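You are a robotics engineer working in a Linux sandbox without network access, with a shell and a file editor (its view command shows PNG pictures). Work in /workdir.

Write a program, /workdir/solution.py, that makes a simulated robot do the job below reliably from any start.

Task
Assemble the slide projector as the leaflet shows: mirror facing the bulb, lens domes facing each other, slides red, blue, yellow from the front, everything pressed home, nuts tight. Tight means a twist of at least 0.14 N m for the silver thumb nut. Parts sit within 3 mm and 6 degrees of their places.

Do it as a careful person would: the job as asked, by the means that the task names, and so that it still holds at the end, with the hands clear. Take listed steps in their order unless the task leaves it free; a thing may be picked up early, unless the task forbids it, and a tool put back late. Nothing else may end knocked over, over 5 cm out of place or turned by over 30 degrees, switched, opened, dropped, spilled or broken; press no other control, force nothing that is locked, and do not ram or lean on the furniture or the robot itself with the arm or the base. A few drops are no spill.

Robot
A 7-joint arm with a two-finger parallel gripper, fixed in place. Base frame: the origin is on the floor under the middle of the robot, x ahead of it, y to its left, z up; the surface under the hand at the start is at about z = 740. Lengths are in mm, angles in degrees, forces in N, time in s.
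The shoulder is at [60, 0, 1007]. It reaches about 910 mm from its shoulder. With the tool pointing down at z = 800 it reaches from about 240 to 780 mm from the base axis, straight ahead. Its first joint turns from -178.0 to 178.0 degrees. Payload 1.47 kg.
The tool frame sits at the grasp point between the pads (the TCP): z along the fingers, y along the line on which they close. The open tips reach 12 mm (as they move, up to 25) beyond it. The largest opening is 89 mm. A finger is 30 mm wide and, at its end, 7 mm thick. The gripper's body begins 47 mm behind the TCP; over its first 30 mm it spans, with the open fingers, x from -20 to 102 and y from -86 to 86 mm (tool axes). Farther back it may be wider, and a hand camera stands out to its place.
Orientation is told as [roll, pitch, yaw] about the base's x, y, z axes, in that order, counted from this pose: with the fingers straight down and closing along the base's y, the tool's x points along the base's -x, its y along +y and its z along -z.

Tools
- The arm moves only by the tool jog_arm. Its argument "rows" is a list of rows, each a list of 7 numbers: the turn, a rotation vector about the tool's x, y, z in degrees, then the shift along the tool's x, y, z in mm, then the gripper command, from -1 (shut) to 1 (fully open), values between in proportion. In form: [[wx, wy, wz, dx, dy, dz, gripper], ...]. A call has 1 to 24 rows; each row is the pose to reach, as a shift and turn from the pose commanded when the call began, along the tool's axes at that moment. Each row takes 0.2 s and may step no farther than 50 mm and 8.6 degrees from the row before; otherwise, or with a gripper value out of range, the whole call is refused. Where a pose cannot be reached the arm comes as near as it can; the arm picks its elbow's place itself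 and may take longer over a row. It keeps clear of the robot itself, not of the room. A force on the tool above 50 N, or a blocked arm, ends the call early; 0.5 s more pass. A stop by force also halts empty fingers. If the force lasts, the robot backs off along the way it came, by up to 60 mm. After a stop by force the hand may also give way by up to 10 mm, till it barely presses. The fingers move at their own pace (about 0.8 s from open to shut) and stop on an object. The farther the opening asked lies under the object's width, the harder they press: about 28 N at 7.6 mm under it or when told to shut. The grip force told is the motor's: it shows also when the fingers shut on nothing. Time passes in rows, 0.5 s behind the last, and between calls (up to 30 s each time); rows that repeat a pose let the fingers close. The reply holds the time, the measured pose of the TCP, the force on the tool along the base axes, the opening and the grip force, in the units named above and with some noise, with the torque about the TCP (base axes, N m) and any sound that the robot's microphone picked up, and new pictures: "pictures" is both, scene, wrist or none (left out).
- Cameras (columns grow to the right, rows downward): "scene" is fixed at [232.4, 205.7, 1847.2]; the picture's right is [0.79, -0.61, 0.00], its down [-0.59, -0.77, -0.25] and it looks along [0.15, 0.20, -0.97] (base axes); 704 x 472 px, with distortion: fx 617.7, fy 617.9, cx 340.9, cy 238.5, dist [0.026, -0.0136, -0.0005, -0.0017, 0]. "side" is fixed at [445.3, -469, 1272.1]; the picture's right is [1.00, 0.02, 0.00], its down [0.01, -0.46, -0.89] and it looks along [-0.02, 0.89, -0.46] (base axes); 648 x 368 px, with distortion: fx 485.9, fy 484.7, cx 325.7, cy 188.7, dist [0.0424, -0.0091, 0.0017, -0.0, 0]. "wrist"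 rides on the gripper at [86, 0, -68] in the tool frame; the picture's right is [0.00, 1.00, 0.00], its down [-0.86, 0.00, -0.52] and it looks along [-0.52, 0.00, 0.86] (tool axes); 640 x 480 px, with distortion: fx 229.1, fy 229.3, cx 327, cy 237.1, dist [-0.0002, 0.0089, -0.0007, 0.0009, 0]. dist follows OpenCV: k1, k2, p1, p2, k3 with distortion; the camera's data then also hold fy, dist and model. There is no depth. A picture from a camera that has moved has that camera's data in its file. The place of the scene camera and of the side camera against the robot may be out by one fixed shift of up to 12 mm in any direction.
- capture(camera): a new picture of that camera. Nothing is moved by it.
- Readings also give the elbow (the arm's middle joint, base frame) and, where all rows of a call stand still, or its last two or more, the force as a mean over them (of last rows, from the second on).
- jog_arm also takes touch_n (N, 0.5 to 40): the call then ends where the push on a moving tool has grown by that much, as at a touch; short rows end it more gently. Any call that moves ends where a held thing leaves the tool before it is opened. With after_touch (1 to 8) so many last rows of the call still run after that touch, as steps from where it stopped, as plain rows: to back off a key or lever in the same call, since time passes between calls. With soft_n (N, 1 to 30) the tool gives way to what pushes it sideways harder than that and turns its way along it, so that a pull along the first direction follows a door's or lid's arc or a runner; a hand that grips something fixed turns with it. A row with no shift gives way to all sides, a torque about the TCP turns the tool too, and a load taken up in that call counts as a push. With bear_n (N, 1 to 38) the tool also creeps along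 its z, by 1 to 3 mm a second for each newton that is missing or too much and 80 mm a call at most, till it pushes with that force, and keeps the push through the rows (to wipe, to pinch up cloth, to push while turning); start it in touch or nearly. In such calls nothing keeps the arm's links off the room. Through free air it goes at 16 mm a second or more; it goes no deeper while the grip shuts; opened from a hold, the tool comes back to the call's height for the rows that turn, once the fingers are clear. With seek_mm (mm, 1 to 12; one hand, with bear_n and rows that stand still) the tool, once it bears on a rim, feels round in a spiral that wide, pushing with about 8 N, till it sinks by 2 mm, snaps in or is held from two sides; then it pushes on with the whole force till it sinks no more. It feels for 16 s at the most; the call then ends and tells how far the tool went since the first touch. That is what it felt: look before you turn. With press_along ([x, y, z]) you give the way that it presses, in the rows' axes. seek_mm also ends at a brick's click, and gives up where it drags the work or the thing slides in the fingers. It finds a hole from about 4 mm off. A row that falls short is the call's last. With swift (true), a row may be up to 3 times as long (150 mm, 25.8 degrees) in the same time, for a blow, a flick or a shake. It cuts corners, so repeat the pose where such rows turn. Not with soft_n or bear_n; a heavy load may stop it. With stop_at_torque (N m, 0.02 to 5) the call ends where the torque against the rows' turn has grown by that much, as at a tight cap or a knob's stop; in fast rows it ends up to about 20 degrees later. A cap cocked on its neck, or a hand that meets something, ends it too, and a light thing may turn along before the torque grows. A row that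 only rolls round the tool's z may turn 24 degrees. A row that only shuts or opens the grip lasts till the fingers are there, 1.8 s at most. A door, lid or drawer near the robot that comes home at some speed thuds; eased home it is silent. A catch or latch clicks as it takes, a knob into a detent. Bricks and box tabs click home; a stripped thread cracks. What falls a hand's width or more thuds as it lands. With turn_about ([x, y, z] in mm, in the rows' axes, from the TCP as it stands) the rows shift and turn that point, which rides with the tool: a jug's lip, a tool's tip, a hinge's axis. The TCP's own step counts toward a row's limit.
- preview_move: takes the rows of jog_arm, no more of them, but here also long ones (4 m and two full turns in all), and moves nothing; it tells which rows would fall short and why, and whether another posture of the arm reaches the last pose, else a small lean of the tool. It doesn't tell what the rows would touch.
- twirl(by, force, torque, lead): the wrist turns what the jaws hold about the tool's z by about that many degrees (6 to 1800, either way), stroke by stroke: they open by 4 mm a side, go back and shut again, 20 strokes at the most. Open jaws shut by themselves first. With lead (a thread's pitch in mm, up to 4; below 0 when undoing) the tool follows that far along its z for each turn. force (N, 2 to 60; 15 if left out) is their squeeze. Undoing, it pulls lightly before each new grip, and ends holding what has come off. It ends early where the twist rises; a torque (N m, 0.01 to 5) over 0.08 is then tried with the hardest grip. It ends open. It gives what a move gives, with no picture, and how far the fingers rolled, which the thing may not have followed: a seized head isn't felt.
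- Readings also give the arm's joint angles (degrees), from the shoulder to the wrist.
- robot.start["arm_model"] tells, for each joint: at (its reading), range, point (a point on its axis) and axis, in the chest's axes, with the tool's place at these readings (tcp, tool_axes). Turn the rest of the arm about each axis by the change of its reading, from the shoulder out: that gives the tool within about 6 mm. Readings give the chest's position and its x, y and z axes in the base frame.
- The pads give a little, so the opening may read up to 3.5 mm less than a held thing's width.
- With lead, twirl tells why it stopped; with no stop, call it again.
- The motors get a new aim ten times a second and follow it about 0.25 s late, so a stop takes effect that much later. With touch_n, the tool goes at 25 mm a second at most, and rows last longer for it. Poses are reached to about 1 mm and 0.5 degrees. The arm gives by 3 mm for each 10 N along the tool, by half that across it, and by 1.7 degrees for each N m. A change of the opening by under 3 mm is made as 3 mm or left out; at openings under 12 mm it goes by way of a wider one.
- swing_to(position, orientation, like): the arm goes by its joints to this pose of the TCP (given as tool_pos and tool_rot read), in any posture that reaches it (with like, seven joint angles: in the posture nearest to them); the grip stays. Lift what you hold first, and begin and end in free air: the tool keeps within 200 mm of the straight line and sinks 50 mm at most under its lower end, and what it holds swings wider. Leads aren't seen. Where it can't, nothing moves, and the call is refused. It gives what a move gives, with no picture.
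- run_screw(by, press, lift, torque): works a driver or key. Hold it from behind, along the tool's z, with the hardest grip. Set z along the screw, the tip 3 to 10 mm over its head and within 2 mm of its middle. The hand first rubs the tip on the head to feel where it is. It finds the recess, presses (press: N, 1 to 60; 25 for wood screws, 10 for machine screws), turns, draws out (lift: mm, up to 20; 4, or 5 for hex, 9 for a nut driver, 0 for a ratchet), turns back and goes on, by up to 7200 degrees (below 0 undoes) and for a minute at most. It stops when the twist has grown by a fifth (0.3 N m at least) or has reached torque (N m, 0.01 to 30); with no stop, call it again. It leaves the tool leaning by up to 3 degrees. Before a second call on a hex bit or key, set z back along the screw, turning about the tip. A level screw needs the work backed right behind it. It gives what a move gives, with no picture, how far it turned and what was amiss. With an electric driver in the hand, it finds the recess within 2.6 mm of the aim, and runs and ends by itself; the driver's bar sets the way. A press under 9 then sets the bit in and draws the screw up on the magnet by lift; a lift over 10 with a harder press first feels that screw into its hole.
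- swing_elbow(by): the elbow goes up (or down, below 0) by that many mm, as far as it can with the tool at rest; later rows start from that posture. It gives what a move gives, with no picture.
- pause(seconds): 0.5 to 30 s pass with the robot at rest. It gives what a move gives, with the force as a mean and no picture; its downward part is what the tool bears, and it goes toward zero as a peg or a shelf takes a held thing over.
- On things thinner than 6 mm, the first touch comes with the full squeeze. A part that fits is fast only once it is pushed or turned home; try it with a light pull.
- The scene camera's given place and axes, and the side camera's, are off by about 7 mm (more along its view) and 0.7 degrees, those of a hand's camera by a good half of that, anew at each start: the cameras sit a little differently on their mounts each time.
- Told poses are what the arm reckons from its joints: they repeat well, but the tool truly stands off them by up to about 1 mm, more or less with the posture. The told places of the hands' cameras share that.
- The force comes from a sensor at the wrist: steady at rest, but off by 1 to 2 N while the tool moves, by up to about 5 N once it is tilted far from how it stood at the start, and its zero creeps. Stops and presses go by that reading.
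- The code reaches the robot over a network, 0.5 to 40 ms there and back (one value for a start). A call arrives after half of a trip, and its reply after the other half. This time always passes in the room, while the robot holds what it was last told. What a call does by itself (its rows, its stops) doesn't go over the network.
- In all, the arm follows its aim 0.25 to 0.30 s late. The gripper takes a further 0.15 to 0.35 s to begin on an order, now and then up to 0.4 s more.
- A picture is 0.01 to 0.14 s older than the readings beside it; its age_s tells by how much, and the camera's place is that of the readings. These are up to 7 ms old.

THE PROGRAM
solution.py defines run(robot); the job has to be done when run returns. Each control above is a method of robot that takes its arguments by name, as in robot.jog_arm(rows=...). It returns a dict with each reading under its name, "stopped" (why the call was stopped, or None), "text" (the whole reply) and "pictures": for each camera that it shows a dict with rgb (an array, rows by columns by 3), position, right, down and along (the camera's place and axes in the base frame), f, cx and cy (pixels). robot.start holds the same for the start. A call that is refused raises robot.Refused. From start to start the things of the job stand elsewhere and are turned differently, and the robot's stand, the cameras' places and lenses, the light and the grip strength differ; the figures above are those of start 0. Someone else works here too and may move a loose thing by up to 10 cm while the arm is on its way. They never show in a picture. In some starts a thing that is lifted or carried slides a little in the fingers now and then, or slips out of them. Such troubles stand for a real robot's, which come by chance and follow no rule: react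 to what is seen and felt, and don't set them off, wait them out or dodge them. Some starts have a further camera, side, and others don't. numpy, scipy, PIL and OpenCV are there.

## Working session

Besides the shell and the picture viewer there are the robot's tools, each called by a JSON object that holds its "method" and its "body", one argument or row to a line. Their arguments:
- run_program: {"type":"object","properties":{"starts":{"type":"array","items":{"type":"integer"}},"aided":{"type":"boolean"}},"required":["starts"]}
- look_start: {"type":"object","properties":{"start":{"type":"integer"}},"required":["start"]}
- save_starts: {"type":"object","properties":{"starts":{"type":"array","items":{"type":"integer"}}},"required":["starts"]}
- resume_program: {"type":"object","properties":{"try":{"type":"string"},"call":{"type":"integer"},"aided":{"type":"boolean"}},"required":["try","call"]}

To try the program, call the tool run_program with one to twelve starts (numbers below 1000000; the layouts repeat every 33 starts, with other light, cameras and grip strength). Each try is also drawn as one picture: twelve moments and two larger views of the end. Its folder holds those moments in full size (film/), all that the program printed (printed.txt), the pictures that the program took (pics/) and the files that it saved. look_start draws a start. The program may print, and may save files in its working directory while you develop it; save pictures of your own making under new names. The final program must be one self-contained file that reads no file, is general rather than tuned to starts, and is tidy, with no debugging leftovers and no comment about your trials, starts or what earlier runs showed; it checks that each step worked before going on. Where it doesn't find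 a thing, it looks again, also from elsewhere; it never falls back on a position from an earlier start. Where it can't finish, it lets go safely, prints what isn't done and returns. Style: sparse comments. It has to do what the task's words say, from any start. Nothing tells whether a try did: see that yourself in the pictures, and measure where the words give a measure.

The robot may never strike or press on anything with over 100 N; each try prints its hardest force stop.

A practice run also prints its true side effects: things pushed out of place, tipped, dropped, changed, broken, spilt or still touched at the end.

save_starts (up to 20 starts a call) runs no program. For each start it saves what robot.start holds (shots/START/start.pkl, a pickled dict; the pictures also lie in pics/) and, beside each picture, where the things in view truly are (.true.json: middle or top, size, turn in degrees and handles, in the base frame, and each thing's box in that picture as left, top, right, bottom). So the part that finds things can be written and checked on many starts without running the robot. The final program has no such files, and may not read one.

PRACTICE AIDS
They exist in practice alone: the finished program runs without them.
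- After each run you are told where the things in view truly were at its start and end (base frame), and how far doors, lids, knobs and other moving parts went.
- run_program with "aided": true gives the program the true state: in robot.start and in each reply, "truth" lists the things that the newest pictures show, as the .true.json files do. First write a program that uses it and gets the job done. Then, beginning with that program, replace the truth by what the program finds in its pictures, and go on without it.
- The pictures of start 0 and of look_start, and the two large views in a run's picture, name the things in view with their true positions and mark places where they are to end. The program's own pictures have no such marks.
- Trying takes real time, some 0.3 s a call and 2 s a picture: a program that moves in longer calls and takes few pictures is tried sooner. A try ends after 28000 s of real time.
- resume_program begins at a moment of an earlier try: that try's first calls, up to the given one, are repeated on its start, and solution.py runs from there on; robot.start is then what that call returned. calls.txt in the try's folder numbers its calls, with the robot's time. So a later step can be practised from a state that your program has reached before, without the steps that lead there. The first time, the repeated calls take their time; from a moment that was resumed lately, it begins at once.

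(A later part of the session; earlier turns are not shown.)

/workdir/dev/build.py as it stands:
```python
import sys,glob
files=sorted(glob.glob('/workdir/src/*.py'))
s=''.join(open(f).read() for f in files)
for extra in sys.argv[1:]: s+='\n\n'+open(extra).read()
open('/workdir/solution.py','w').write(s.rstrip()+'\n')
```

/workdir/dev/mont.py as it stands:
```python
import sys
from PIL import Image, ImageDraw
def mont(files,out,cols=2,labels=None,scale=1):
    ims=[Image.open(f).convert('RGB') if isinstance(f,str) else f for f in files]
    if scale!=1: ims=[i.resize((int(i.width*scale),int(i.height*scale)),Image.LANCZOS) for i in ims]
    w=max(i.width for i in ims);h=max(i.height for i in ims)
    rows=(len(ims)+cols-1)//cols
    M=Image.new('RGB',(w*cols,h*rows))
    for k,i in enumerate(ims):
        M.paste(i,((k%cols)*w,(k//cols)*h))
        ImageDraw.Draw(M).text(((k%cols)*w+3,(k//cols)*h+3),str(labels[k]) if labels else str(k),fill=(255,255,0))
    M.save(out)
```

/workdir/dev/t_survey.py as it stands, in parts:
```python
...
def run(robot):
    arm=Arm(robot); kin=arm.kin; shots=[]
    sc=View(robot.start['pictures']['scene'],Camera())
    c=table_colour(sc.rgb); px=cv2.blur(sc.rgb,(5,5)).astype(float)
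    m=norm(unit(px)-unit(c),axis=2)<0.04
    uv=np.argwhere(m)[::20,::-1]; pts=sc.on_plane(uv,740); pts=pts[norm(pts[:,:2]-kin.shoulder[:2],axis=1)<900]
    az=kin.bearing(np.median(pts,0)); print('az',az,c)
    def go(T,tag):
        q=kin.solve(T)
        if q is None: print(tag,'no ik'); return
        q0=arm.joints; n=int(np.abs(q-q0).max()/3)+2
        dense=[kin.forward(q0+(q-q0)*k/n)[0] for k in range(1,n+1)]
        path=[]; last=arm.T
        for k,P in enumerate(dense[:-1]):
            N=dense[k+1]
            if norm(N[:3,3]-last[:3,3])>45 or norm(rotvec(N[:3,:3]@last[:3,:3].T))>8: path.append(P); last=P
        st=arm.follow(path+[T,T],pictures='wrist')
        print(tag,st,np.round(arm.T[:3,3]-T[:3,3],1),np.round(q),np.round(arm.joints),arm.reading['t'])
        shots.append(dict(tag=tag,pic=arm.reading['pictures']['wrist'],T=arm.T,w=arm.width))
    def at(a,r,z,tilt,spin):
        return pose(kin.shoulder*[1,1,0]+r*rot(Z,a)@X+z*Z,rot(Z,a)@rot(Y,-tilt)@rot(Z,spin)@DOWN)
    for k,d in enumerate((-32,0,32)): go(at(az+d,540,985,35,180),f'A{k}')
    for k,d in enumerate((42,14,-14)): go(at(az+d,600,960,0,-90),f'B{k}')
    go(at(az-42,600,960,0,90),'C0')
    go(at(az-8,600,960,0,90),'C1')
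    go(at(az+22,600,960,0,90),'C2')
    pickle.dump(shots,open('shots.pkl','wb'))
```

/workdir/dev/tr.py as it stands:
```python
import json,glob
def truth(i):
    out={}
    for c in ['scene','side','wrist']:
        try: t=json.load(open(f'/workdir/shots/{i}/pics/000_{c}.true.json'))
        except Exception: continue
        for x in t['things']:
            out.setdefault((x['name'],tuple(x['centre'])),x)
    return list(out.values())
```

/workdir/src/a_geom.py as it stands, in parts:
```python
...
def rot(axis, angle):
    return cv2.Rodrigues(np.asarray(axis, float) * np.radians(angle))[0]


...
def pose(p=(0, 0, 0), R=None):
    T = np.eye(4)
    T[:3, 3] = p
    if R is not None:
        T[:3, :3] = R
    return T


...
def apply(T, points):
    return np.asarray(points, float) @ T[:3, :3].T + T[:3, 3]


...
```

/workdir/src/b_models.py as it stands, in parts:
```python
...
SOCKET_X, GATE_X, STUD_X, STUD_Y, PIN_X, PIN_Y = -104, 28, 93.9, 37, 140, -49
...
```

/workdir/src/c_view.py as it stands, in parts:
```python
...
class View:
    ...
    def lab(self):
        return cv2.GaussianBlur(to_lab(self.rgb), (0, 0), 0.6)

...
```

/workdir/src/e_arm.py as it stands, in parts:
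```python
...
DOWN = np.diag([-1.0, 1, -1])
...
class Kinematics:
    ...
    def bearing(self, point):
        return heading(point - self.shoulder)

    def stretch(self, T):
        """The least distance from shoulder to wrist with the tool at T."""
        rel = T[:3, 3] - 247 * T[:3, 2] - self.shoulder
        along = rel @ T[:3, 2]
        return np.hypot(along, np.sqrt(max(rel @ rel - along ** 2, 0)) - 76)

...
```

```bash
cd /workdir && cat dev/dimfit.py && cat > /tmp/v.py <<'E'
import sys,pickle; sys.path.insert(0,'dev')
from mont import mont
from PIL import Image
s=pickle.load(open('runs/008_start2/shots.pkl','rb'))
mont([Image.fromarray(x['pic']['rgb']) for x in s],'/tmp/m.png',3,[x['tag'] for x in s],0.8)
E
python3 /tmp/v.py; ls runs/008_start2 runs/008_start2/*; cat runs/008_start2/printed.txt
```

```text
import sys,pickle,json,os
for f in ('src/a_geom.py','src/c_view.py','dev/models_p.py'): exec(open('/workdir/'+f).read())
from PIL import Image
sys.path.insert(0,'/workdir/dev'); from mont import mont
np.set_printoptions(precision=2,suppress=True,linewidth=160)
cam=Camera(); x=np.load('/workdir/dev/he0.npy'); cam.offset=pose(x[3:],Rotation.from_rotvec(x[:3]).as_matrix())
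V={}
for r in ['003','004','005','006']:
    for s in pickle.load(open(f'/workdir/runs/{r}_start0/shots.pkl','rb')):
        if not s['tag'].startswith('leaf'): V[r[2]+s['tag']]=View(s['pic'],cam,pose(s['p'],s['R']),88.8)
P=dict(P0)
def U(x,y,z,yaw): return pose((x,y,z),rot(Z,yaw))
def mid(c,R,m): return pose(np.array(c)-R@np.array(m),R)
poses={'bed':U(444,421,740,-34.4),'left':U(205,566,740,-45)@pose((-55,85,0)),'right':U(591,189,740,-44)@pose((60,90,0)),
 'mirror':U(134,636,749,-45),'lens':U(99,672,749,-45),'lens2':U(170,601,749,-45),'filter':U(205,566,749,-45),
 'house':mid((217,828,795),rot(Z,143)@rot(Y,5),(0,0,48)),'carrier':U(691,278,749,-42),'red':U(591,189,749,-44),'blue':U(620,161,749,-44),'yellow':U(562,217,749,-44),
 'barrel':pose((785,251,774),rot(Z,-44)@rot(Y,-4)),'strap':U(690,205,757,-44),'bulb':U(238,532,751,0),'knob':U(751,106,749,0),'nut':U(663,113,749,0),'nut2':U(702,75,749,0),
 'cowl':mid((65,702,756),rot(Z,-45)@rot(Y,-16),(0,0,10.5))}
if os.path.exists('/workdir/dev/dim.pkl'):
    P1,poses,cam.offset,sl=pickle.load(open('/workdir/dev/dim.pkl','rb')); P.update(P1)
    for k in sl: V[k].slack=sl[k]
def bodies(M): return {k:Body(k,M[k.rstrip('2')],T) for k,T in poses.items()}
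def overlay(v,B,names=None,s=4,box=None):
    im=cv2.resize(v.rgb,None,fx=s,fy=s,interpolation=cv2.INTER_CUBIC); im=(255*(im/255)**0.8).astype('u1'); allu=[]
    for k,b in B.items():
        if names and k not in names: continue
        o=Outline(b,v,[c for c in B.values() if c is not b],740)
        if not len(o.points): continue
        uv,_=o.locate(b.T); allu.append(uv)
        for u in (uv+.5)*s-.5: cv2.circle(im,tuple(np.int32(np.round(u*16))),16,(255,0,255),-1,cv2.LINE_AA,4)
    if box:
        c=np.concatenate(allu); c=(c.min(0)+c.max(0))/2*s
        return Image.fromarray(im).crop((int(c[0]-box[0]/2),int(c[1]-box[1]/2),int(c[0]+box[0]/2),int(c[1]+box[1]/2)))
    return Image.fromarray(im)
def step(reach,free=True,maxd=330):
    M=models(P); B=bodies(M); keys=list(P); dM={}
    for k in keys:
        M2=models({**P,k:P[k]+0.01}); dM[k]={n:((M2[n].centre-M[n].centre)*100,(M2[n].half-M[n].half)*100) for n in M if np.abs(M2[n].centre-M[n].centre).max()+np.abs(M2[n].half-M[n].half).max()>1e-9}
    nb,nv=len(B),len(V); N=6*(1+nb+nv)+len(keys); H=np.zeros((N,N)); g=np.zeros(N); rs={}
    for vi,(vn,v) in enumerate(V.items()):
        for bi,(bn,b) in enumerate(B.items()):
            if bn=='cowl' and vn in ('5cowl','5hoB'): continue
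            if norm(b.middle-v.eye)>maxd+(b.shape.reach if bn in('left','right') else 0): continue
            o=Outline(b,v,[c for c in B.values() if c is not b],740)
            if len(o.points)<8: continue
            n,m,w=o.measure(b.T,reach); W=apply(b.T,o.points); L=apply(inv(v.T),W)
            a=n*v.focal/L[:,2:]; gc=np.c_[a,-(a*L[:,:2]).sum(1)/L[:,2]]; gw=gc@v.T[:3,:3].T
            J=np.zeros((len(m),N)); Jc=-np.c_[gc,np.radians(np.cross(L,gc))]
            J[:,:6]=Jc; J[:,6+6*nb+6*vi:][:,:6]=Jc; J[:,6+6*bi:][:,:6]=np.c_[gw,np.radians(np.cross(W-b.T[:3,3],gw))]
            xi=(o.points-b.shape.centre[o.owner])/b.shape.half[o.owner]; gb=gw@b.T[:3,:3]
            for ki,k in enumerate(keys):
                d=dM[k].get(bn.rstrip('2'))
                if d is not None and free: J[:,N-len(keys)+ki]=((d[0][o.owner]+d[1][o.owner]*xi)*gb).sum(1)
            w=w/(1+(m/(reach*0.3))**2)*0.3
            nz=np.flatnonzero(np.abs(J).sum(0)); Jn=J[:,nz]
            H[np.ix_(nz,nz)]+=Jn.T@(Jn*w[:,None]); g[nz]+=Jn.T@(w*m); rs.setdefault(bn,[]).append(np.abs(m[w>0.05]))
    pr=np.r_[[1/25]*3,[4]*3,np.tile([.05]*3+[.05]*3,nb),np.tile([1/.4**2]*3+[1/.08**2]*3,nv),[1.0]*len(keys)]
    for vi,v in enumerate(V.values()):
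        i=6+6*nb+6*vi; g[i:i+6]-=pr[i:i+6]*np.r_[v.slack[:3,3],rotvec(v.slack[:3,:3])]
    for bi,(bn,b) in enumerate(B.items()):
        i=6+6*bi
        if bn not in ('house','cowl','barrel'):
            e=rotvec(aligning(b.T[:3,2],Z)); pr[i+3:i+5]=100; g[i+3:i+5]+=100*e[:2]
        z={'bed':740,'left':740,'right':740,'bulb':751,'strap':757,'house':None,'cowl':None,'barrel':None}.get(bn,749)
        if z: pr[i+2]=50; g[i+2]+=50*(z-b.T[2,3])
    d=np.linalg.solve(H+np.diag(pr),g)
    E=lambda r:rot(unit(r),norm(r))
    cam.offset=cam.offset@pose(d[:3],E(d[3:6]))
    for bi,k in enumerate(B): e=d[6+6*bi:][:6]; poses[k]=pose(poses[k][:3,3]+e[:3],E(e[3:])@poses[k][:3,:3])
    for vi,v in enumerate(V.values()): e=d[6+6*nb+6*vi:][:6]; v.slack=v.slack@pose(e[:3],E(e[3:]))
    for ki,k in enumerate(keys): P[k]+=d[N-len(keys)+ki]
    print(reach,' '.join(f'{k}:{np.median(np.concatenate(r)):.2f}' for k,r in rs.items()),flush=True)
def save(): pickle.dump((P,poses,cam.offset,{k:v.slack for k,v in V.items()}),open('/workdir/dev/dim.pkl','wb'))
runs/008_start2/calls.txt
runs/008_start2/film.png
runs/008_start2/printed.txt
runs/008_start2/shots.pkl
runs/008_start2/solution.py

runs/008_start2:
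calls.txt
film
film.png
pics
printed.txt
shots.pkl
solution.py

runs/008_start2/film:
00_0s.png
01_5s.png
02_5s.png
03_11s.png
04_17s.png
05_17s.png
06_22s.png
07_22s.png
08_30s.png
09_36s.png
10_36s.png
11_36s.png

runs/008_start2/pics:
000_scene.json
000_scene.png
000_side.json
000_side.png
000_wrist.json
000_wrist.png
001_wrist.json
001_wrist.png
003_wrist.json
003_wrist.png
004_wrist.json
004_wrist.png
006_wrist.json
006_wrist.png
007_wrist.json
007_wrist.png
009_wrist.json
009_wrist.png
010_wrist.json
010_wrist.png
012_wrist.json
012_wrist.png
013_wrist.json
013_wrist.png
015_wrist.json
015_wrist.png
016_wrist.json
016_wrist.png
az 45.39978301922744 [83. 95. 76.]
A0 None [-0.5 -0.2  0.8] [ 13.  -6.  -0. 135.  -0.  15.   0.] [ 33.  -6. -20. 136.  -6.  15.   4.] 8.2
A1 None [0.3 0.7 0.6] [ 45.  -6.  -0. 135.  -0.  15.   0.] [ 48.  -6.  -3. 135.  -0.  15.   0.] 10.5
A2 None [ 0.6  0.8 -0.3] [ 77.  -6.  -0. 135.  -0.  15.   0.] [ 71.  -5.   7. 135.   0.  15.  -0.] 13.5
B0 None [0.5 0.2 0.6] [ 87.  26.  -0.  83.   0.  71. -90.] [ 75.  27.  16.  83.  -7.  71. -86.] 17.4
B1 None [ 0.2 -0.7  0.9] [ 59.  26.  -0.  83.   0.  71. -90.] [ 56.  26.   4.  84.  -2.  70. -89.] 19.6
B2 None [-1.1 -0.5 -0.2] [ 31.  26.  -0.  83.   0.  71. -90.] [ 36.  26.  -5.  84.   2.  70. -91.] 22.4
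C0 None [-0.5 -0.1  0.7] [ 3. 26. -0. 83.  0. 71. 90.] [ 37.  33. -46.  83.  24.  74.  76.] 29.9
C1 None [0.1 0.9 0.1] [37. 26. -0. 83.  0. 71. 90.] [ 63.  30. -34.  83.  17.  73.  80.] 32.5
C2 None [0.2 0.2 0.7] [67. 26. -0. 83.  0. 71. 90.] [ 85.  28. -23.  83.  11.  72.  83.] 35.8
```

View /tmp/m.png

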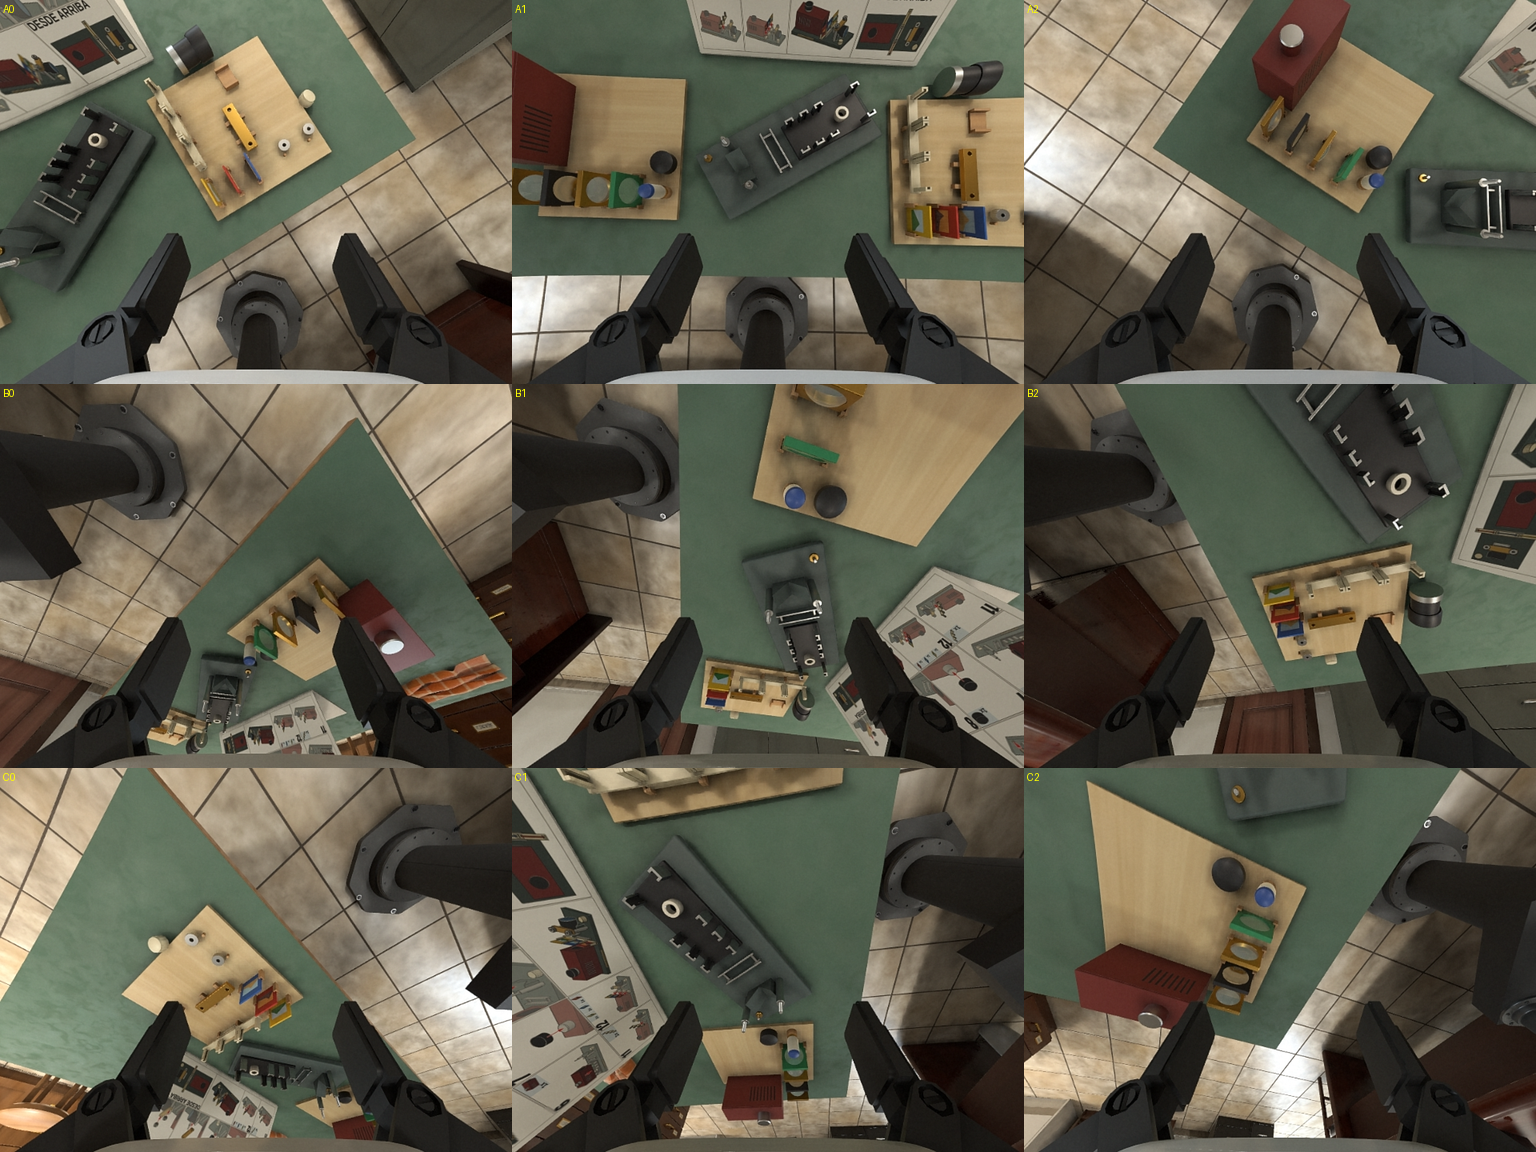

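```bash
cd /workdir && cat > dev/base.py <<'E'
import sys,pickle,json,os,glob,time
sys.path.insert(0,'/workdir/dev')
exec(compile(''.join(open(f).read() for f in sorted(glob.glob('/workdir/src/*.py'))),'/tmp/all.py','exec'))
open('/tmp/all.py','w').write(''.join(open(f).read() for f in sorted(glob.glob('/workdir/src/*.py'))))
from PIL import Image
from mont import mont
from tr import truth
np.set_printoptions(precision=2,suppress=True,linewidth=170)
E
cat > /tmp/a.py <<'E'
exec(open('/workdir/dev/base.py').read())
for x in truth(0)[:30]: print({k:v for k,v in x.items() if k!='box'})
out=[]
for i in range(33):
    st=pickle.load(open(f'shots/{i}/start.pkl','rb')); kin=Kinematics(st)
    b=[x for x in truth(i) if 'bed' in x['name']][0]
    T=pose((*b['centre'][:2],740),rot(Z,b.get('turn',b.get('yaw',0))))
    d=[kin.stretch(pose(apply(T,(STUD_X,s*STUD_Y,100)),DOWN)) for s in (-1,1)]
    out.append((i,[int(v) for v in d]))
print(out)
E
python3 /tmp/a.py
```

```text
{'name': 'projector bed', 'centre': [444.0, 421.0, 788.0], 'size': [320.0, 136.0, 96.0], 'yaw': -34.0, 'tilt': 0, 'foot_top_z': [740.0, 836.0]}
{'name': 'black-framed mirror', 'centre': [134.0, 636.0, 779.0], 'size': [8.0, 56.0, 60.0], 'yaw': -45.0, 'tilt': 0, 'foot_top_z': [749.0, 809.0]}
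{'name': 'condenser lens', 'centre': [101.0, 670.0, 779.0], 'size': [14.0, 56.0, 60.0], 'yaw': -45.0, 'tilt': 0, 'foot_top_z': [749.0, 809.0]}
{'name': 'condenser lens', 'centre': [172.0, 599.0, 779.0], 'size': [14.0, 56.0, 60.0], 'yaw': -45.0, 'tilt': 0, 'foot_top_z': [749.0, 809.0]}
{'name': 'green heat filter', 'centre': [205.0, 566.0, 779.0], 'size': [8.0, 56.0, 60.0], 'yaw': -45.0, 'tilt': 0, 'foot_top_z': [749.0, 809.0]}
{'name': 'red lamp house', 'centre': [217.0, 828.0, 795.0], 'size': [155.0, 77.0, 96.0], 'yaw': 143.0, 'tilt': 5, 'foot_top_z': [740.0, 849.0]}
{'name': 'cream slide carrier', 'centre': [691.0, 278.0, 770.0], 'size': [16.0, 178.0, 43.0], 'yaw': -42.0, 'tilt': 0, 'foot_top_z': [749.0, 792.0]}
{'name': 'red glass slide', 'centre': [591.0, 189.0, 774.0], 'size': [3.0, 50.0, 50.0], 'yaw': -44.0, 'tilt': 0, 'foot_top_z': [749.0, 799.0]}
{'name': 'blue glass slide', 'centre': [620.0, 161.0, 774.0], 'size': [3.0, 50.0, 50.0], 'yaw': -44.0, 'tilt': 0, 'foot_top_z': [749.0, 799.0]}
{'name': 'yellow glass slide', 'centre': [562.0, 217.0, 774.0], 'size': [3.0, 50.0, 50.0], 'yaw': -44.0, 'tilt': 0, 'foot_top_z': [749.0, 799.0]}
{'name': 'black lens barrel', 'centre': [785.0, 251.0, 774.0], 'size': [68.0, 51.0, 51.0], 'yaw': -44.0, 'tilt': 4, 'foot_top_z': [747.0, 802.0]}
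{'name': 'brass strap', 'centre': [690.0, 205.0, 761.0], 'size': [22.0, 92.0, 8.0], 'yaw': -44.0, 'tilt': 0, 'foot_top_z': [757.0, 765.0]}
{'name': 'projector bulb', 'centre': [238.0, 532.0, 780.0], 'size': [24.0, 24.0, 58.0], 'yaw': -45.0, 'tilt': 0, 'foot_top_z': [751.0, 809.0]}
{'name': 'black chimney cowl', 'centre': [65.0, 702.0, 756.0], 'size': [41.0, 41.0, 21.0], 'yaw': 67.0, 'tilt': 16, 'foot_top_z': [738.0, 773.0]}
{'name': 'cream tilt knob', 'centre': [751.0, 106.0, 758.0], 'size': [28.0, 28.0, 18.0], 'yaw': 89.0, 'tilt': 0, 'foot_top_z': [749.0, 767.0]}
{'name': 'silver thumb nut', 'centre': [663.0, 113.0, 755.0], 'size': [22.0, 22.0, 12.0], 'yaw': -44.0, 'tilt': 0, 'foot_top_z': [749.0, 761.0]}
[(0, [486, 556]), (1, [581, 578]), (2, [599, 533]), (3, [571, 545]), (4, [421, 358]), (5, [578, 581]), (6, [475, 454]), (7, [613, 552]), (8, [439, 469]), (9, [560, 556]), (10, [508, 441]), (11, [552, 625]), (12, [365, 372]), (13, [445, 372]), (14, [509, 577]), (15, [571, 578]), (16, [326, 398]), (17, [346, 349]), (18, [473, 482]), (19, [359, 373]), (20, [577, 599]), (21, [430, 500]), (22, [563, 581]), (23, [346, 325]), (24, [446, 487]), (25, [454, 403]), (26, [539, 501]), (27, [420, 411]), (28, [539, 528]), (29, [446, 517]), (30, [465, 480]), (31, [378, 349]), (32, [418, 466])]
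```

```bash
cd /workdir && cat > /tmp/a.py <<'E'
exec(open('/workdir/dev/base.py').read())
for i in list(range(0,40,3)):
    st=pickle.load(open(f'shots/{i}/start.pkl','rb')); kin=Kinematics(st)
    t=truth(i); b=[kin.bearing(np.array(x['centre'])) for x in t]
    print(i,st['tool_pos'],st['tool_rot'],round(kin.bearing(np.array(st['tool_pos']))),'things',round(min(b)),round(max(b)),'foot',[x['foot_top_z'][0] for x in t if 'bed' in x['name']],kin.shoulder, st['joint angles'][6])
print(kin.limits.T)
E
python3 /tmp/a.py
```

```text
0 [341.6, 288.9, 992.0] [0.0, 0.0, 0.0] 46 things 9 90 foot [740.0] [  59.9    0.  1007.1] -134.3
3 [468.1, 254.6, 1003.5] [-0.3, 0.1, 0.1] 32 things 11 94 foot [740.0] [  60.1    0.  1007. ] -147.9
6 [420.6, 329.1, 1072.8] [0.0, 0.0, 0.0] 42 things -3 96 foot [740.0] [  60.1    0.  1006.9] -137.6
9 [-5.1, 421.1, 1050.7] [0.0, 0.0, 0.0] 99 things 15 98 foot [740.0] [  60.1    0.  1007.2] -81.2
12 [446.5, 245.5, 987.0] [0.0, 0.0, 0.0] 32 things 2 88 foot [740.0] [  60.    -0.1 1007.1] -147.6
15 [388.1, 50.0, 1078.9] [0.0, 0.0, 0.0] 9 things 7 91 foot [740.0] [  60.    -0.1 1006.9] -138.5
18 [482.1, -21.1, 1045.1] [0.0, 0.0, -0.1] -3 things -10 94 foot [740.0] [  60.    0. 1007.] -152.0
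21 [-2.4, 433.4, 1088.2] [0.0, 0.0, 0.0] 98 things 13 95 foot [740.0] [  59.9   -0.2 1007.1] -82.0
24 [37.1, 420.0, 1054.8] [0.0, 0.0, 0.0] 93 things 15 92 foot [740.0] [  60.1   -0.2 1006.8] -87.2
27 [459.4, 221.5, 1077.2] [0.0, 0.0, 0.0] 29 things 11 93 foot [740.0] [  60.    -0.1 1006.9] -151.0
30 [338.4, 131.9, 1008.1] [0.0, 0.1, 0.1] 25 things -4 95 foot [740.0] [  60.1    0.2 1006.9] -139.6
33 [268.5, 351.3, 1079.8] [0.0, 0.0, 0.0] 59 things 9 90 foot [740.0] [  60.1   -0.1 1007.1] -120.7
36 [29.0, 438.3, 995.8] [0.0, 0.0, 0.0] 94 things 11 94 foot [740.0] [  60.1    0.1 1007. ] -86.0
39 [112.3, 373.7, 1000.6] [0.1, 0.0, 0.0] 82 things -3 96 foot [740.0] [  59.9    0.  1007.1] -98.1
[[-175. -116. -175.   -3. -175.  -95. -175.]
 [ 175.  118.  175.  181.  175.  178.  175.]]
```

```bash
cd /workdir && python3 - <<'E'
s=open('dev/t_survey.py').read()
a=s.index("    for k,d in enumerate((-32,0,32))"); b=s.index("    pickle.dump")
s=s[:a]+"""    go(at(az-14,580,970,0,90),'C')
    for k,d in enumerate((-32,0,32)): go(at(az+d,560,1000,35,180),f'A{k}')
    go(at(az+14,580,970,0,-90),'B')
"""+s[b:]
s=s.replace("print(tag,st,np.round(arm.T[:3,3]-T[:3,3],1),np.round(q),np.round(arm.joints),arm.reading['t'])","st and print(tag,st)").replace("; print('az',az,c)","")
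open('dev/t_survey.py','w').write(s)
E
python3 dev/build.py dev/t_survey.py
```

```text
(no output)
```

{"method": "run_program", "body": {
  "starts": [20,21,35,6,11,13,19,26,30,9]
}}

```text
start 20: the program ran to its end; ended at 20 s after 6 calls; force stops 0; side effects: none; picture: runs/009_start20/film.png
truly, at the start (base frame, mm): projector bed middle [421.0, 440.0, 788.0], turned 30.0 degrees; black-framed mirror middle [65.0, 597.0, 779.0], turned -45.0 degrees; condenser lens middle [31.0, 630.0, 779.0], turned -45.0 degrees; condenser lens middle [102.0, 559.0, 779.0], turned -45.0 degrees; green heat filter middle [136.0, 526.0, 779.0], turned -45.0 degrees; red lamp house middle [233.0, 709.0, 797.0], turned -115.0 degrees; cream slide carrier middle [603.0, 268.0, 770.0], turned -49.0 degrees; red glass slide middle [525.0, 152.0, 774.0], turned -49.0 degrees; blue glass slide middle [551.0, 122.0, 774.0], turned -49.0 degrees; yellow glass slide middle [498.0, 182.0, 774.0], turned -49.0 degrees; black lens barrel middle [720.0, 301.0, 770.0], turned -123.0 degrees; brass strap middle [624.0, 160.0, 761.0], turned -49.0 degrees; projector bulb middle [196.0, 498.0, 761.0], turned 19.0 degrees; black chimney cowl middle [360.0, 634.0, 755.0], turned -61.0 degrees; cream tilt knob middle [806.0, 144.0, 755.0], turned 39.0 degrees; silver thumb nut middle [603.0, 62.0, 755.0], turned 46.0 degrees
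truly, at the end (base frame, mm): projector bed middle [421.0, 440.0, 788.0], turned 30.0 degrees; black-framed mirror middle [65.0, 597.0, 779.0], turned -45.0 degrees; condenser lens middle [31.0, 630.0, 779.0], turned -45.0 degrees; condenser lens middle [102.0, 559.0, 779.0], turned -45.0 degrees; green heat filter middle [136.0, 526.0, 779.0], turned -45.0 degrees; red lamp house middle [233.0, 709.0, 797.0], turned -115.0 degrees; cream slide carrier middle [603.0, 268.0, 770.0], turned -49.0 degrees; red glass slide middle [525.0, 152.0, 774.0], turned -49.0 degrees; blue glass slide middle [551.0, 122.0, 774.0], turned -49.0 degrees; yellow glass slide middle [498.0, 182.0, 774.0], turned -49.0 degrees; black lens barrel middle [720.0, 301.0, 770.0], turned -123.0 degrees; brass strap middle [624.0, 160.0, 761.0], turned -49.0 degrees; projector bulb middle [196.0, 498.0, 761.0], turned 19.0 degrees; black chimney cowl middle [360.0, 634.0, 755.0], turned -61.0 degrees; cream tilt knob middle [806.0, 144.0, 755.0], turned 39.0 degrees; silver thumb nut middle [603.0, 62.0, 755.0], turned 46.0 degrees

start 21: the program ran to its end; ended at 19 s after 6 calls; force stops 0; side effects: none; picture: runs/009_start21/film.png
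truly, at the start (base frame, mm): projector bed middle [363.0, 416.0, 788.0], turned -29.0 degrees; black-framed mirror middle [29.0, 650.0, 779.0], turned -50.0 degrees; condenser lens middle [-1.0, 686.0, 779.0], turned -50.0 degrees; condenser lens middle [64.0, 610.0, 779.0], turned -50.0 degrees; green heat filter middle [94.0, 574.0, 779.0], turned -50.0 degrees; red lamp house middle [189.0, 776.0, 797.0], turned -119.0 degrees; cream slide carrier middle [571.0, 311.0, 770.0], turned -45.0 degrees; red glass slide middle [500.0, 192.0, 774.0], turned -45.0 degrees; blue glass slide middle [528.0, 163.0, 774.0], turned -45.0 degrees; yellow glass slide middle [472.0, 220.0, 774.0], turned -45.0 degrees; black lens barrel middle [697.0, 358.0, 765.0], turned -57.0 degrees; brass strap middle [599.0, 205.0, 761.0], turned -45.0 degrees; projector bulb middle [125.0, 539.0, 780.0], turned -50.0 degrees; black chimney cowl middle [304.0, 674.0, 756.0], turned -107.0 degrees; cream tilt knob middle [722.0, 164.0, 758.0], turned -27.0 degrees; silver thumb nut middle [570.0, 113.0, 755.0], turned -45.0 degrees
truly, at the end (base frame, mm): projector bed middle [363.0, 416.0, 788.0], turned -29.0 degrees; black-framed mirror middle [29.0, 650.0, 779.0], turned -50.0 degrees; condenser lens middle [-1.0, 686.0, 779.0], turned -50.0 degrees; condenser lens middle [64.0, 610.0, 779.0], turned -50.0 degrees; green heat filter middle [94.0, 574.0, 779.0], turned -50.0 degrees; red lamp house middle [189.0, 776.0, 797.0], turned -119.0 degrees; cream slide carrier middle [571.0, 311.0, 770.0], turned -45.0 degrees; red glass slide middle [500.0, 192.0, 774.0], turned -45.0 degrees; blue glass slide middle [528.0, 163.0, 774.0], turned -45.0 degrees; yellow glass slide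 middle [472.0, 220.0, 774.0], turned -45.0 degrees; black lens barrel middle [697.0, 358.0, 765.0], turned -57.0 degrees; brass strap middle [599.0, 205.0, 761.0], turned -45.0 degrees; projector bulb middle [125.0, 539.0, 780.0], turned -50.0 degrees; black chimney cowl middle [304.0, 674.0, 756.0], turned -107.0 degrees; cream tilt knob middle [722.0, 164.0, 758.0], turned -27.0 degrees; silver thumb nut middle [570.0, 113.0, 755.0], turned -45.0 degrees

start 35: the program ran to its end; ended at 22 s after 7 calls; force stops 0; side effects: none; picture: runs/009_start35/film.png
truly, at the start (base frame, mm): projector bed middle [556.0, 467.0, 788.0], turned 165.0 degrees; black-framed mirror middle [231.0, 671.0, 779.0], turned -46.0 degrees; condenser lens middle [199.0, 705.0, 779.0], turned -46.0 degrees; condenser lens middle [268.0, 633.0, 779.0], turned -46.0 degrees; green heat filter middle [300.0, 599.0, 779.0], turned -46.0 degrees; red lamp house middle [266.0, 808.0, 797.0], turned 43.0 degrees; cream slide carrier middle [714.0, 311.0, 770.0], turned -45.0 degrees; red glass slide middle [643.0, 191.0, 774.0], turned -45.0 degrees; blue glass slide middle [672.0, 163.0, 774.0], turned -45.0 degrees; yellow glass slide middle [615.0, 219.0, 774.0], turned -45.0 degrees; black lens barrel middle [858.0, 328.0, 765.0], turned -42.0 degrees; brass strap middle [742.0, 205.0, 761.0], turned -45.0 degrees; projector bulb middle [333.0, 565.0, 780.0], turned -46.0 degrees; black chimney cowl middle [370.0, 604.0, 759.0], turned 51.0 degrees; cream tilt knob middle [829.0, 97.0, 754.0], turned -161.0 degrees; silver thumb nut middle [730.0, 119.0, 755.0], turned 62.0 degrees
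truly, at the end (base frame, mm): projector bed middle [556.0, 467.0, 788.0], turned 165.0 degrees; black-framed mirror middle [231.0, 671.0, 779.0], turned -46.0 degrees; condenser lens middle [199.0, 705.0, 779.0], turned -46.0 degrees; condenser lens middle [268.0, 633.0, 779.0], turned -46.0 degrees; green heat filter middle [300.0, 599.0, 779.0], turned -46.0 degrees; red lamp house middle [266.0, 808.0, 797.0], turned 43.0 degrees; cream slide carrier middle [714.0, 311.0, 770.0], turned -45.0 degrees; red glass slide middle [643.0, 191.0, 774.0], turned -45.0 degrees; blue glass slide middle [672.0, 163.0, 774.0], turned -45.0 degrees; yellow glass slide middle [615.0, 219.0, 774.0], turned -45.0 degrees; black lens barrel middle [858.0, 328.0, 765.0], turned -42.0 degrees; brass strap middle [742.0, 205.0, 761.0], turned -45.0 degrees; projector bulb middle [333.0, 565.0, 780.0], turned -46.0 degrees; black chimney cowl middle [370.0, 604.0, 759.0], turned 51.0 degrees; cream tilt knob middle [829.0, 97.0, 754.0], turned -161.0 degrees; silver thumb nut middle [730.0, 119.0, 755.0], turned 62.0 degrees

start 6: the program ran to its end; ended at 21 s after 6 calls; force stops 0; side effects: none; picture: runs/009_start6/film.png
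truly, at the start (base frame, mm): projector bed middle [414.0, 267.0, 788.0], turned 57.0 degrees; black-framed mirror middle [38.0, 464.0, 779.0], turned -45.0 degrees; condenser lens middle [4.0, 497.0, 779.0], turned -45.0 degrees; condenser lens middle [76.0, 427.0, 779.0], turned -45.0 degrees; green heat filter middle [109.0, 394.0, 779.0], turned -45.0 degrees; red lamp house middle [179.0, 620.0, 797.0], turned -108.0 degrees; cream slide carrier middle [564.0, 170.0, 770.0], turned -45.0 degrees; red glass slide middle [494.0, 49.0, 774.0], turned -45.0 degrees; blue glass slide middle [522.0, 21.0, 774.0], turned -45.0 degrees; yellow glass slide middle [466.0, 77.0, 774.0], turned -45.0 degrees; black lens barrel middle [649.0, 157.0, 774.0], turned 112.0 degrees; brass strap middle [593.0, 64.0, 761.0], turned -45.0 degrees; projector bulb middle [260.0, 368.0, 752.0], turned -2.0 degrees; black chimney cowl middle [189.0, 471.0, 759.0], turned -153.0 degrees; cream tilt knob middle [758.0, 29.0, 749.0], turned 148.0 degrees; silver thumb nut middle [565.0, -28.0, 755.0], turned -45.0 degrees
truly, at the end (base frame, mm): projector bed middle [414.0, 267.0, 788.0], turned 57.0 degrees; black-framed mirror middle [38.0, 464.0, 779.0], turned -45.0 degrees; condenser lens middle [4.0, 497.0, 779.0], turned -45.0 degrees; condenser lens middle [76.0, 427.0, 779.0], turned -45.0 degrees; green heat filter middle [109.0, 394.0, 779.0], turned -45.0 degrees; red lamp house middle [179.0, 620.0, 797.0], turned -108.0 degrees; cream slide carrier middle [564.0, 170.0, 770.0], turned -45.0 degrees; red glass slide middle [494.0, 49.0, 774.0], turned -45.0 degrees; blue glass slide middle [522.0, 21.0, 774.0], turned -45.0 degrees; yellow glass slide middle [466.0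, 77.0, 774.0], turned -45.0 degrees; black lens barrel middle [649.0, 157.0, 774.0], turned 112.0 degrees; brass strap middle [593.0, 64.0, 761.0], turned -45.0 degrees; projector bulb middle [260.0, 368.0, 752.0], turned -2.0 degrees; black chimney cowl middle [189.0, 471.0, 759.0], turned -153.0 degrees; cream tilt knob middle [758.0, 29.0, 749.0], turned 148.0 degrees; silver thumb nut middle [565.0, -28.0, 755.0], turned -45.0 degrees

start 11: the program ran to its end; ended at 19 s after 6 calls; force stops 0; side effects: none; picture: runs/009_start11/film.png
truly, at the start (base frame, mm): projector bed middle [444.0, 553.0, 788.0], turned -47.0 degrees; black-framed mirror middle [50.0, 704.0, 779.0], turned -33.0 degrees; condenser lens middle [11.0, 729.0, 779.0], turned -33.0 degrees; condenser lens middle [95.0, 675.0, 779.0], turned -33.0 degrees; green heat filter middle [135.0, 650.0, 779.0], turned -33.0 degrees; red lamp house middle [100.0, 828.0, 797.0], turned 52.0 degrees; cream slide carrier middle [573.0, 382.0, 770.0], turned -45.0 degrees; red glass slide middle [501.0, 261.0, 774.0], turned -45.0 degrees; blue glass slide middle [530.0, 233.0, 774.0], turned -45.0 degrees; yellow glass slide middle [473.0, 290.0, 774.0], turned -45.0 degrees; black lens barrel middle [792.0, 332.0, 769.0], turned -130.0 degrees; brass strap middle [601.0, 276.0, 761.0], turned -45.0 degrees; projector bulb middle [208.0, 529.0, 752.0], turned -80.0 degrees; black chimney cowl middle [283.0, 788.0, 759.0], turned 107.0 degrees; cream tilt knob middle [703.0, 243.0, 758.0], turned -5.0 degrees; silver thumb nut middle [572.0, 184.0, 755.0], turned -45.0 degrees
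truly, at the end (base frame, mm): projector bed middle [444.0, 553.0, 788.0], turned -47.0 degrees; black-framed mirror middle [50.0, 704.0, 779.0], turned -33.0 degrees; condenser lens middle [11.0, 729.0, 779.0], turned -33.0 degrees; condenser lens middle [95.0, 675.0, 779.0], turned -33.0 degrees; green heat filter middle [135.0, 650.0, 779.0], turned -33.0 degrees; red lamp house middle [100.0, 828.0, 797.0], turned 52.0 degrees; cream slide carrier middle [573.0, 382.0, 770.0], turned -45.0 degrees; red glass slide middle [501.0, 261.0, 774.0], turned -45.0 degrees; blue glass slide middle [530.0, 233.0, 774.0], turned -45.0 degrees; yellow glass slide middle [473.0, 290.0, 774.0], turned -45.0 degrees; black lens barrel middle [792.0, 332.0, 769.0], turned -130.0 degrees; brass strap middle [601.0, 276.0, 761.0], turned -45.0 degrees; projector bulb middle [208.0, 529.0, 752.0], turned -80.0 degrees; black chimney cowl middle [283.0, 788.0, 759.0], turned 107.0 degrees; cream tilt knob middle [703.0, 243.0, 758.0], turned -5.0 degrees; silver thumb nut middle [572.0, 184.0, 755.0], turned -45.0 degrees

start 13: the program ran to its end; ended at 22 s after 6 calls; force stops 0; side effects: none; picture: runs/009_start13/film.png
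truly, at the start (base frame, mm): projector bed middle [341.0, 397.0, 788.0], turned 156.0 degrees; black-framed mirror middle [-3.0, 586.0, 779.0], turned -48.0 degrees; condenser lens middle [-35.0, 620.0, 779.0], turned -48.0 degrees; condenser lens middle [32.0, 546.0, 779.0], turned -48.0 degrees; green heat filter middle [64.0, 511.0, 779.0], turned -48.0 degrees; red lamp house middle [79.0, 775.0, 796.0], turned 93.0 degrees; cream slide carrier middle [556.0, 270.0, 770.0], turned -47.0 degrees; red glass slide middle [481.0, 153.0, 774.0], turned -47.0 degrees; blue glass slide middle [508.0, 123.0, 774.0], turned -47.0 degrees; yellow glass slide middle [453.0, 182.0, 774.0], turned -47.0 degrees; black lens barrel middle [687.0, 271.0, 771.0], turned -150.0 degrees; brass strap middle [580.0, 163.0, 761.0], turned -47.0 degrees; projector bulb middle [70.0, 483.0, 761.0], turned -138.0 degrees; black chimney cowl middle [149.0, 550.0, 759.0], turned -42.0 degrees; cream tilt knob middle [727.0, 165.0, 758.0], turned -103.0 degrees; silver thumb nut middle [549.0, 72.0, 755.0], turned -47.0 degrees
truly, at the end (base frame, mm): projector bed middle [341.0, 397.0, 788.0], turned 156.0 degrees; black-framed mirror middle [-3.0, 586.0, 779.0], turned -48.0 degrees; condenser lens middle [-35.0, 620.0, 779.0], turned -48.0 degrees; condenser lens middle [32.0, 546.0, 779.0], turned -48.0 degrees; green heat filter middle [64.0, 511.0, 779.0], turned -48.0 degrees; red lamp house middle [79.0, 775.0, 796.0], turned 93.0 degrees; cream slide carrier middle [556.0, 270.0, 770.0], turned -47.0 degrees; red glass slide middle [481.0, 153.0, 774.0], turned -47.0 degrees; blue glass slide middle [508.0, 123.0, 774.0], turned -47.0 degrees; yellow glass slide middle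 [453.0, 182.0, 774.0], turned -47.0 degrees; black lens barrel middle [687.0, 271.0, 771.0], turned -150.0 degrees; brass strap middle [580.0, 163.0, 761.0], turned -47.0 degrees; projector bulb middle [70.0, 483.0, 761.0], turned -138.0 degrees; black chimney cowl middle [149.0, 550.0, 759.0], turned -42.0 degrees; cream tilt knob middle [727.0, 165.0, 758.0], turned -103.0 degrees; silver thumb nut middle [549.0, 72.0, 755.0], turned -47.0 degrees

start 19: the program ran to its end; ended at 20 s after 6 calls; force stops 0; side effects: none; picture: runs/009_start19/film.png
truly, at the start (base frame, mm): projector bed middle [486.0, 307.0, 788.0], turned -135.0 degrees; black-framed mirror middle [111.0, 519.0, 779.0], turned -33.0 degrees; condenser lens middle [72.0, 545.0, 779.0], turned -33.0 degrees; condenser lens middle [156.0, 491.0, 779.0], turned -33.0 degrees; green heat filter middle [195.0, 466.0, 779.0], turned -33.0 degrees; red lamp house middle [224.0, 662.0, 797.0], turned 178.0 degrees; cream slide carrier middle [608.0, 205.0, 770.0], turned -45.0 degrees; red glass slide middle [537.0, 85.0, 774.0], turned -45.0 degrees; blue glass slide middle [566.0, 57.0, 774.0], turned -45.0 degrees; yellow glass slide middle [509.0, 113.0, 774.0], turned -45.0 degrees; black lens barrel middle [836.0, 176.0, 765.0], turned -116.0 degrees; brass strap middle [636.0, 99.0, 761.0], turned -45.0 degrees; projector bulb middle [215.0, 421.0, 761.0], turned -71.0 degrees; black chimney cowl middle [296.0, 530.0, 759.0], turned -171.0 degrees; cream tilt knob middle [765.0, 89.0, 758.0], turned 105.0 degrees; silver thumb nut middle [608.0, 7.0, 755.0], turned -45.0 degrees
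truly, at the end (base frame, mm): projector bed middle [486.0, 307.0, 788.0], turned -135.0 degrees; black-framed mirror middle [111.0, 519.0, 779.0], turned -33.0 degrees; condenser lens middle [72.0, 545.0, 779.0], turned -33.0 degrees; condenser lens middle [156.0, 491.0, 779.0], turned -33.0 degrees; green heat filter middle [195.0, 466.0, 779.0], turned -33.0 degrees; red lamp house middle [224.0, 662.0, 797.0], turned 178.0 degrees; cream slide carrier middle [608.0, 205.0, 770.0], turned -45.0 degrees; red glass slide middle [537.0, 85.0, 774.0], turned -45.0 degrees; blue glass slide middle [566.0, 57.0, 774.0], turned -45.0 degrees; yellow glass slide middle [509.0, 113.0, 774.0], turned -45.0 degrees; black lens barrel middle [836.0, 176.0, 765.0], turned -116.0 degrees; brass strap middle [636.0, 99.0, 761.0], turned -45.0 degrees; projector bulb middle [215.0, 421.0, 761.0], turned -71.0 degrees; black chimney cowl middle [296.0, 530.0, 759.0], turned -171.0 degrees; cream tilt knob middle [765.0, 89.0, 758.0], turned 105.0 degrees; silver thumb nut middle [608.0, 7.0, 755.0], turned -45.0 degrees

start 26: the program ran to its end; ended at 20 s after 6 calls; force stops 0; side effects: none; picture: runs/009_start26/film.png
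truly, at the start (base frame, mm): projector bed middle [327.0, 437.0, 788.0], turned 96.0 degrees; black-framed mirror middle [-2.0, 659.0, 779.0], turned -42.0 degrees; condenser lens middle [-37.0, 690.0, 779.0], turned -42.0 degrees; condenser lens middle [38.0, 624.0, 779.0], turned -42.0 degrees; green heat filter middle [73.0, 593.0, 779.0], turned -42.0 degrees; red lamp house middle [74.0, 813.0, 797.0], turned -168.0 degrees; cream slide carrier middle [512.0, 315.0, 770.0], turned -44.0 degrees; red glass slide middle [444.0, 193.0, 774.0], turned -44.0 degrees; blue glass slide middle [473.0, 166.0, 774.0], turned -44.0 degrees; yellow glass slide middle [415.0, 221.0, 774.0], turned -44.0 degrees; black lens barrel middle [596.0, 303.0, 774.0], turned 128.0 degrees; brass strap middle [543.0, 210.0, 761.0], turned -44.0 degrees; projector bulb middle [103.0, 535.0, 761.0], turned 81.0 degrees; black chimney cowl middle [206.0, 642.0, 759.0], turned 104.0 degrees; cream tilt knob middle [455.0, 85.0, 749.0], turned -92.0 degrees; silver thumb nut middle [517.0, 117.0, 755.0], turned -44.0 degrees
truly, at the end (base frame, mm): projector bed middle [327.0, 437.0, 788.0], turned 96.0 degrees; black-framed mirror middle [-2.0, 659.0, 779.0], turned -42.0 degrees; condenser lens middle [-37.0, 690.0, 779.0], turned -42.0 degrees; condenser lens middle [38.0, 624.0, 779.0], turned -42.0 degrees; green heat filter middle [73.0, 593.0, 779.0], turned -42.0 degrees; red lamp house middle [74.0, 813.0, 797.0], turned -168.0 degrees; cream slide carrier middle [512.0, 315.0, 770.0], turned -44.0 degrees; red glass slide middle [444.0, 193.0, 774.0], turned -44.0 degrees; blue glass slide middle [473.0, 166.0, 774.0], turned -44.0 degrees; yellow glass slide middle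 [415.0, 221.0, 774.0], turned -44.0 degrees; black lens barrel middle [596.0, 303.0, 774.0], turned 128.0 degrees; brass strap middle [543.0, 210.0, 761.0], turned -44.0 degrees; projector bulb middle [103.0, 535.0, 761.0], turned 81.0 degrees; black chimney cowl middle [206.0, 642.0, 759.0], turned 104.0 degrees; cream tilt knob middle [455.0, 85.0, 749.0], turned -92.0 degrees; silver thumb nut middle [517.0, 117.0, 755.0], turned -44.0 degrees

start 30: the program ran to its end; ended at 22 s after 7 calls; force stops 0; side effects: none; picture: runs/009_start30/film.png
truly, at the start (base frame, mm): projector bed middle [395.0, 300.0, 788.0], turned 28.0 degrees; black-framed mirror middle [56.0, 495.0, 779.0], turned -34.0 degrees; condenser lens middle [17.0, 521.0, 779.0], turned -34.0 degrees; condenser lens middle [100.0, 466.0, 779.0], turned -34.0 degrees; green heat filter middle [139.0, 439.0, 779.0], turned -34.0 degrees; red lamp house middle [224.0, 673.0, 795.0], turned 104.0 degrees; cream slide carrier middle [661.0, 251.0, 761.0], turned -125.0 degrees; red glass slide middle [493.0, 44.0, 774.0], turned -44.0 degrees; blue glass slide middle [522.0, 16.0, 774.0], turned -44.0 degrees; yellow glass slide middle [465.0, 72.0, 774.0], turned -44.0 degrees; black lens barrel middle [688.0, 103.0, 774.0], turned -45.0 degrees; brass strap middle [592.0, 59.0, 761.0], turned -44.0 degrees; projector bulb middle [262.0, 412.0, 752.0], turned 169.0 degrees; black chimney cowl middle [108.0, 560.0, 759.0], turned 57.0 degrees; cream tilt knob middle [721.0, -13.0, 749.0], turned 161.0 degrees; silver thumb nut middle [565.0, -33.0, 755.0], turned -44.0 degrees
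truly, at the end (base frame, mm): projector bed middle [395.0, 300.0, 788.0], turned 28.0 degrees; black-framed mirror middle [56.0, 495.0, 779.0], turned -34.0 degrees; condenser lens middle [17.0, 521.0, 779.0], turned -34.0 degrees; condenser lens middle [100.0, 466.0, 779.0], turned -34.0 degrees; green heat filter middle [139.0, 439.0, 779.0], turned -34.0 degrees; red lamp house middle [224.0, 673.0, 795.0], turned 104.0 degrees; cream slide carrier middle [661.0, 251.0, 761.0], turned -125.0 degrees; red glass slide middle [493.0, 44.0, 774.0], turned -44.0 degrees; blue glass slide middle [522.0, 16.0, 774.0], turned -44.0 degrees; yellow glass slide middle [465.0, 72.0, 774.0], turned -44.0 degrees; black lens barrel middle [688.0, 103.0, 774.0], turned -45.0 degrees; brass strap middle [592.0, 59.0, 761.0], turned -44.0 degrees; projector bulb middle [262.0, 412.0, 752.0], turned 169.0 degrees; black chimney cowl middle [108.0, 560.0, 759.0], turned 57.0 degrees; cream tilt knob middle [721.0, -13.0, 749.0], turned 161.0 degrees; silver thumb nut middle [565.0, -33.0, 755.0], turned -44.0 degrees

start 9: the program ran to its end; ended at 25 s after 7 calls; force stops 0; side effects: none; picture: runs/009_start9/film.png
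truly, at the start (base frame, mm): projector bed middle [314.0, 470.0, 788.0], turned 65.0 degrees; black-framed mirror middle [6.0, 612.0, 779.0], turned -43.0 degrees; condenser lens middle [-29.0, 644.0, 779.0], turned -43.0 degrees; condenser lens middle [45.0, 576.0, 779.0], turned -43.0 degrees; green heat filter middle [79.0, 544.0, 779.0], turned -43.0 degrees; red lamp house middle [87.0, 787.0, 795.0], turned -143.0 degrees; cream slide carrier middle [526.0, 284.0, 770.0], turned 141.0 degrees; red glass slide middle [438.0, 192.0, 774.0], turned -42.0 degrees; blue glass slide middle [468.0, 165.0, 774.0], turned -42.0 degrees; yellow glass slide middle [408.0, 219.0, 774.0], turned -42.0 degrees; black lens barrel middle [630.0, 258.0, 774.0], turned -43.0 degrees; brass strap middle [536.0, 211.0, 761.0], turned -42.0 degrees; projector bulb middle [114.0, 513.0, 780.0], turned -43.0 degrees; black chimney cowl middle [192.0, 722.0, 759.0], turned 107.0 degrees; cream tilt knob middle [385.0, 244.0, 754.0], turned -140.0 degrees; silver thumb nut middle [512.0, 118.0, 755.0], turned -42.0 degrees
truly, at the end (base frame, mm): projector bed middle [314.0, 470.0, 788.0], turned 65.0 degrees; black-framed mirror middle [6.0, 612.0, 779.0], turned -43.0 degrees; condenser lens middle [-29.0, 644.0, 779.0], turned -43.0 degrees; condenser lens middle [45.0, 576.0, 779.0], turned -43.0 degrees; green heat filter middle [79.0, 544.0, 779.0], turned -43.0 degrees; red lamp house middle [87.0, 787.0, 795.0], turned -143.0 degrees; cream slide carrier middle [526.0, 284.0, 770.0], turned 141.0 degrees; red glass slide middle [438.0, 192.0, 774.0], turned -42.0 degrees; blue glass slide middle [468.0, 165.0, 774.0], turned -42.0 degrees; yellow glass slide middle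 [408.0, 219.0, 774.0], turned -42.0 degrees; black lens barrel middle [630.0, 258.0, 774.0], turned -43.0 degrees; brass strap middle [536.0, 211.0, 761.0], turned -42.0 degrees; projector bulb middle [114.0, 513.0, 780.0], turned -43.0 degrees; black chimney cowl middle [192.0, 722.0, 759.0], turned 107.0 degrees; cream tilt knob middle [385.0, 244.0, 754.0], turned -140.0 degrees; silver thumb nut middle [512.0, 118.0, 755.0], turned -42.0 degrees
```

```bash
cd /workdir && cat > /tmp/v.py <<'E'
exec(open('/workdir/dev/base.py').read())
ims=[];lab=[]
for st,tags in ((21,('A0','A2')),(35,('A0','A2')),(20,('A0','A2')),(13,('A0','A2')),(9,('A0',))):
    for x in pickle.load(open(f'runs/009_start{st}/shots.pkl','rb')):
        if x['tag'] in tags: ims.append(Image.fromarray(x['pic']['rgb'][:330,60:580])); lab.append(f"{st} {x['tag']}")
mont(ims,'/tmp/m.png',3,lab)
E
python3 /tmp/v.py
```

```text
(no output)
```

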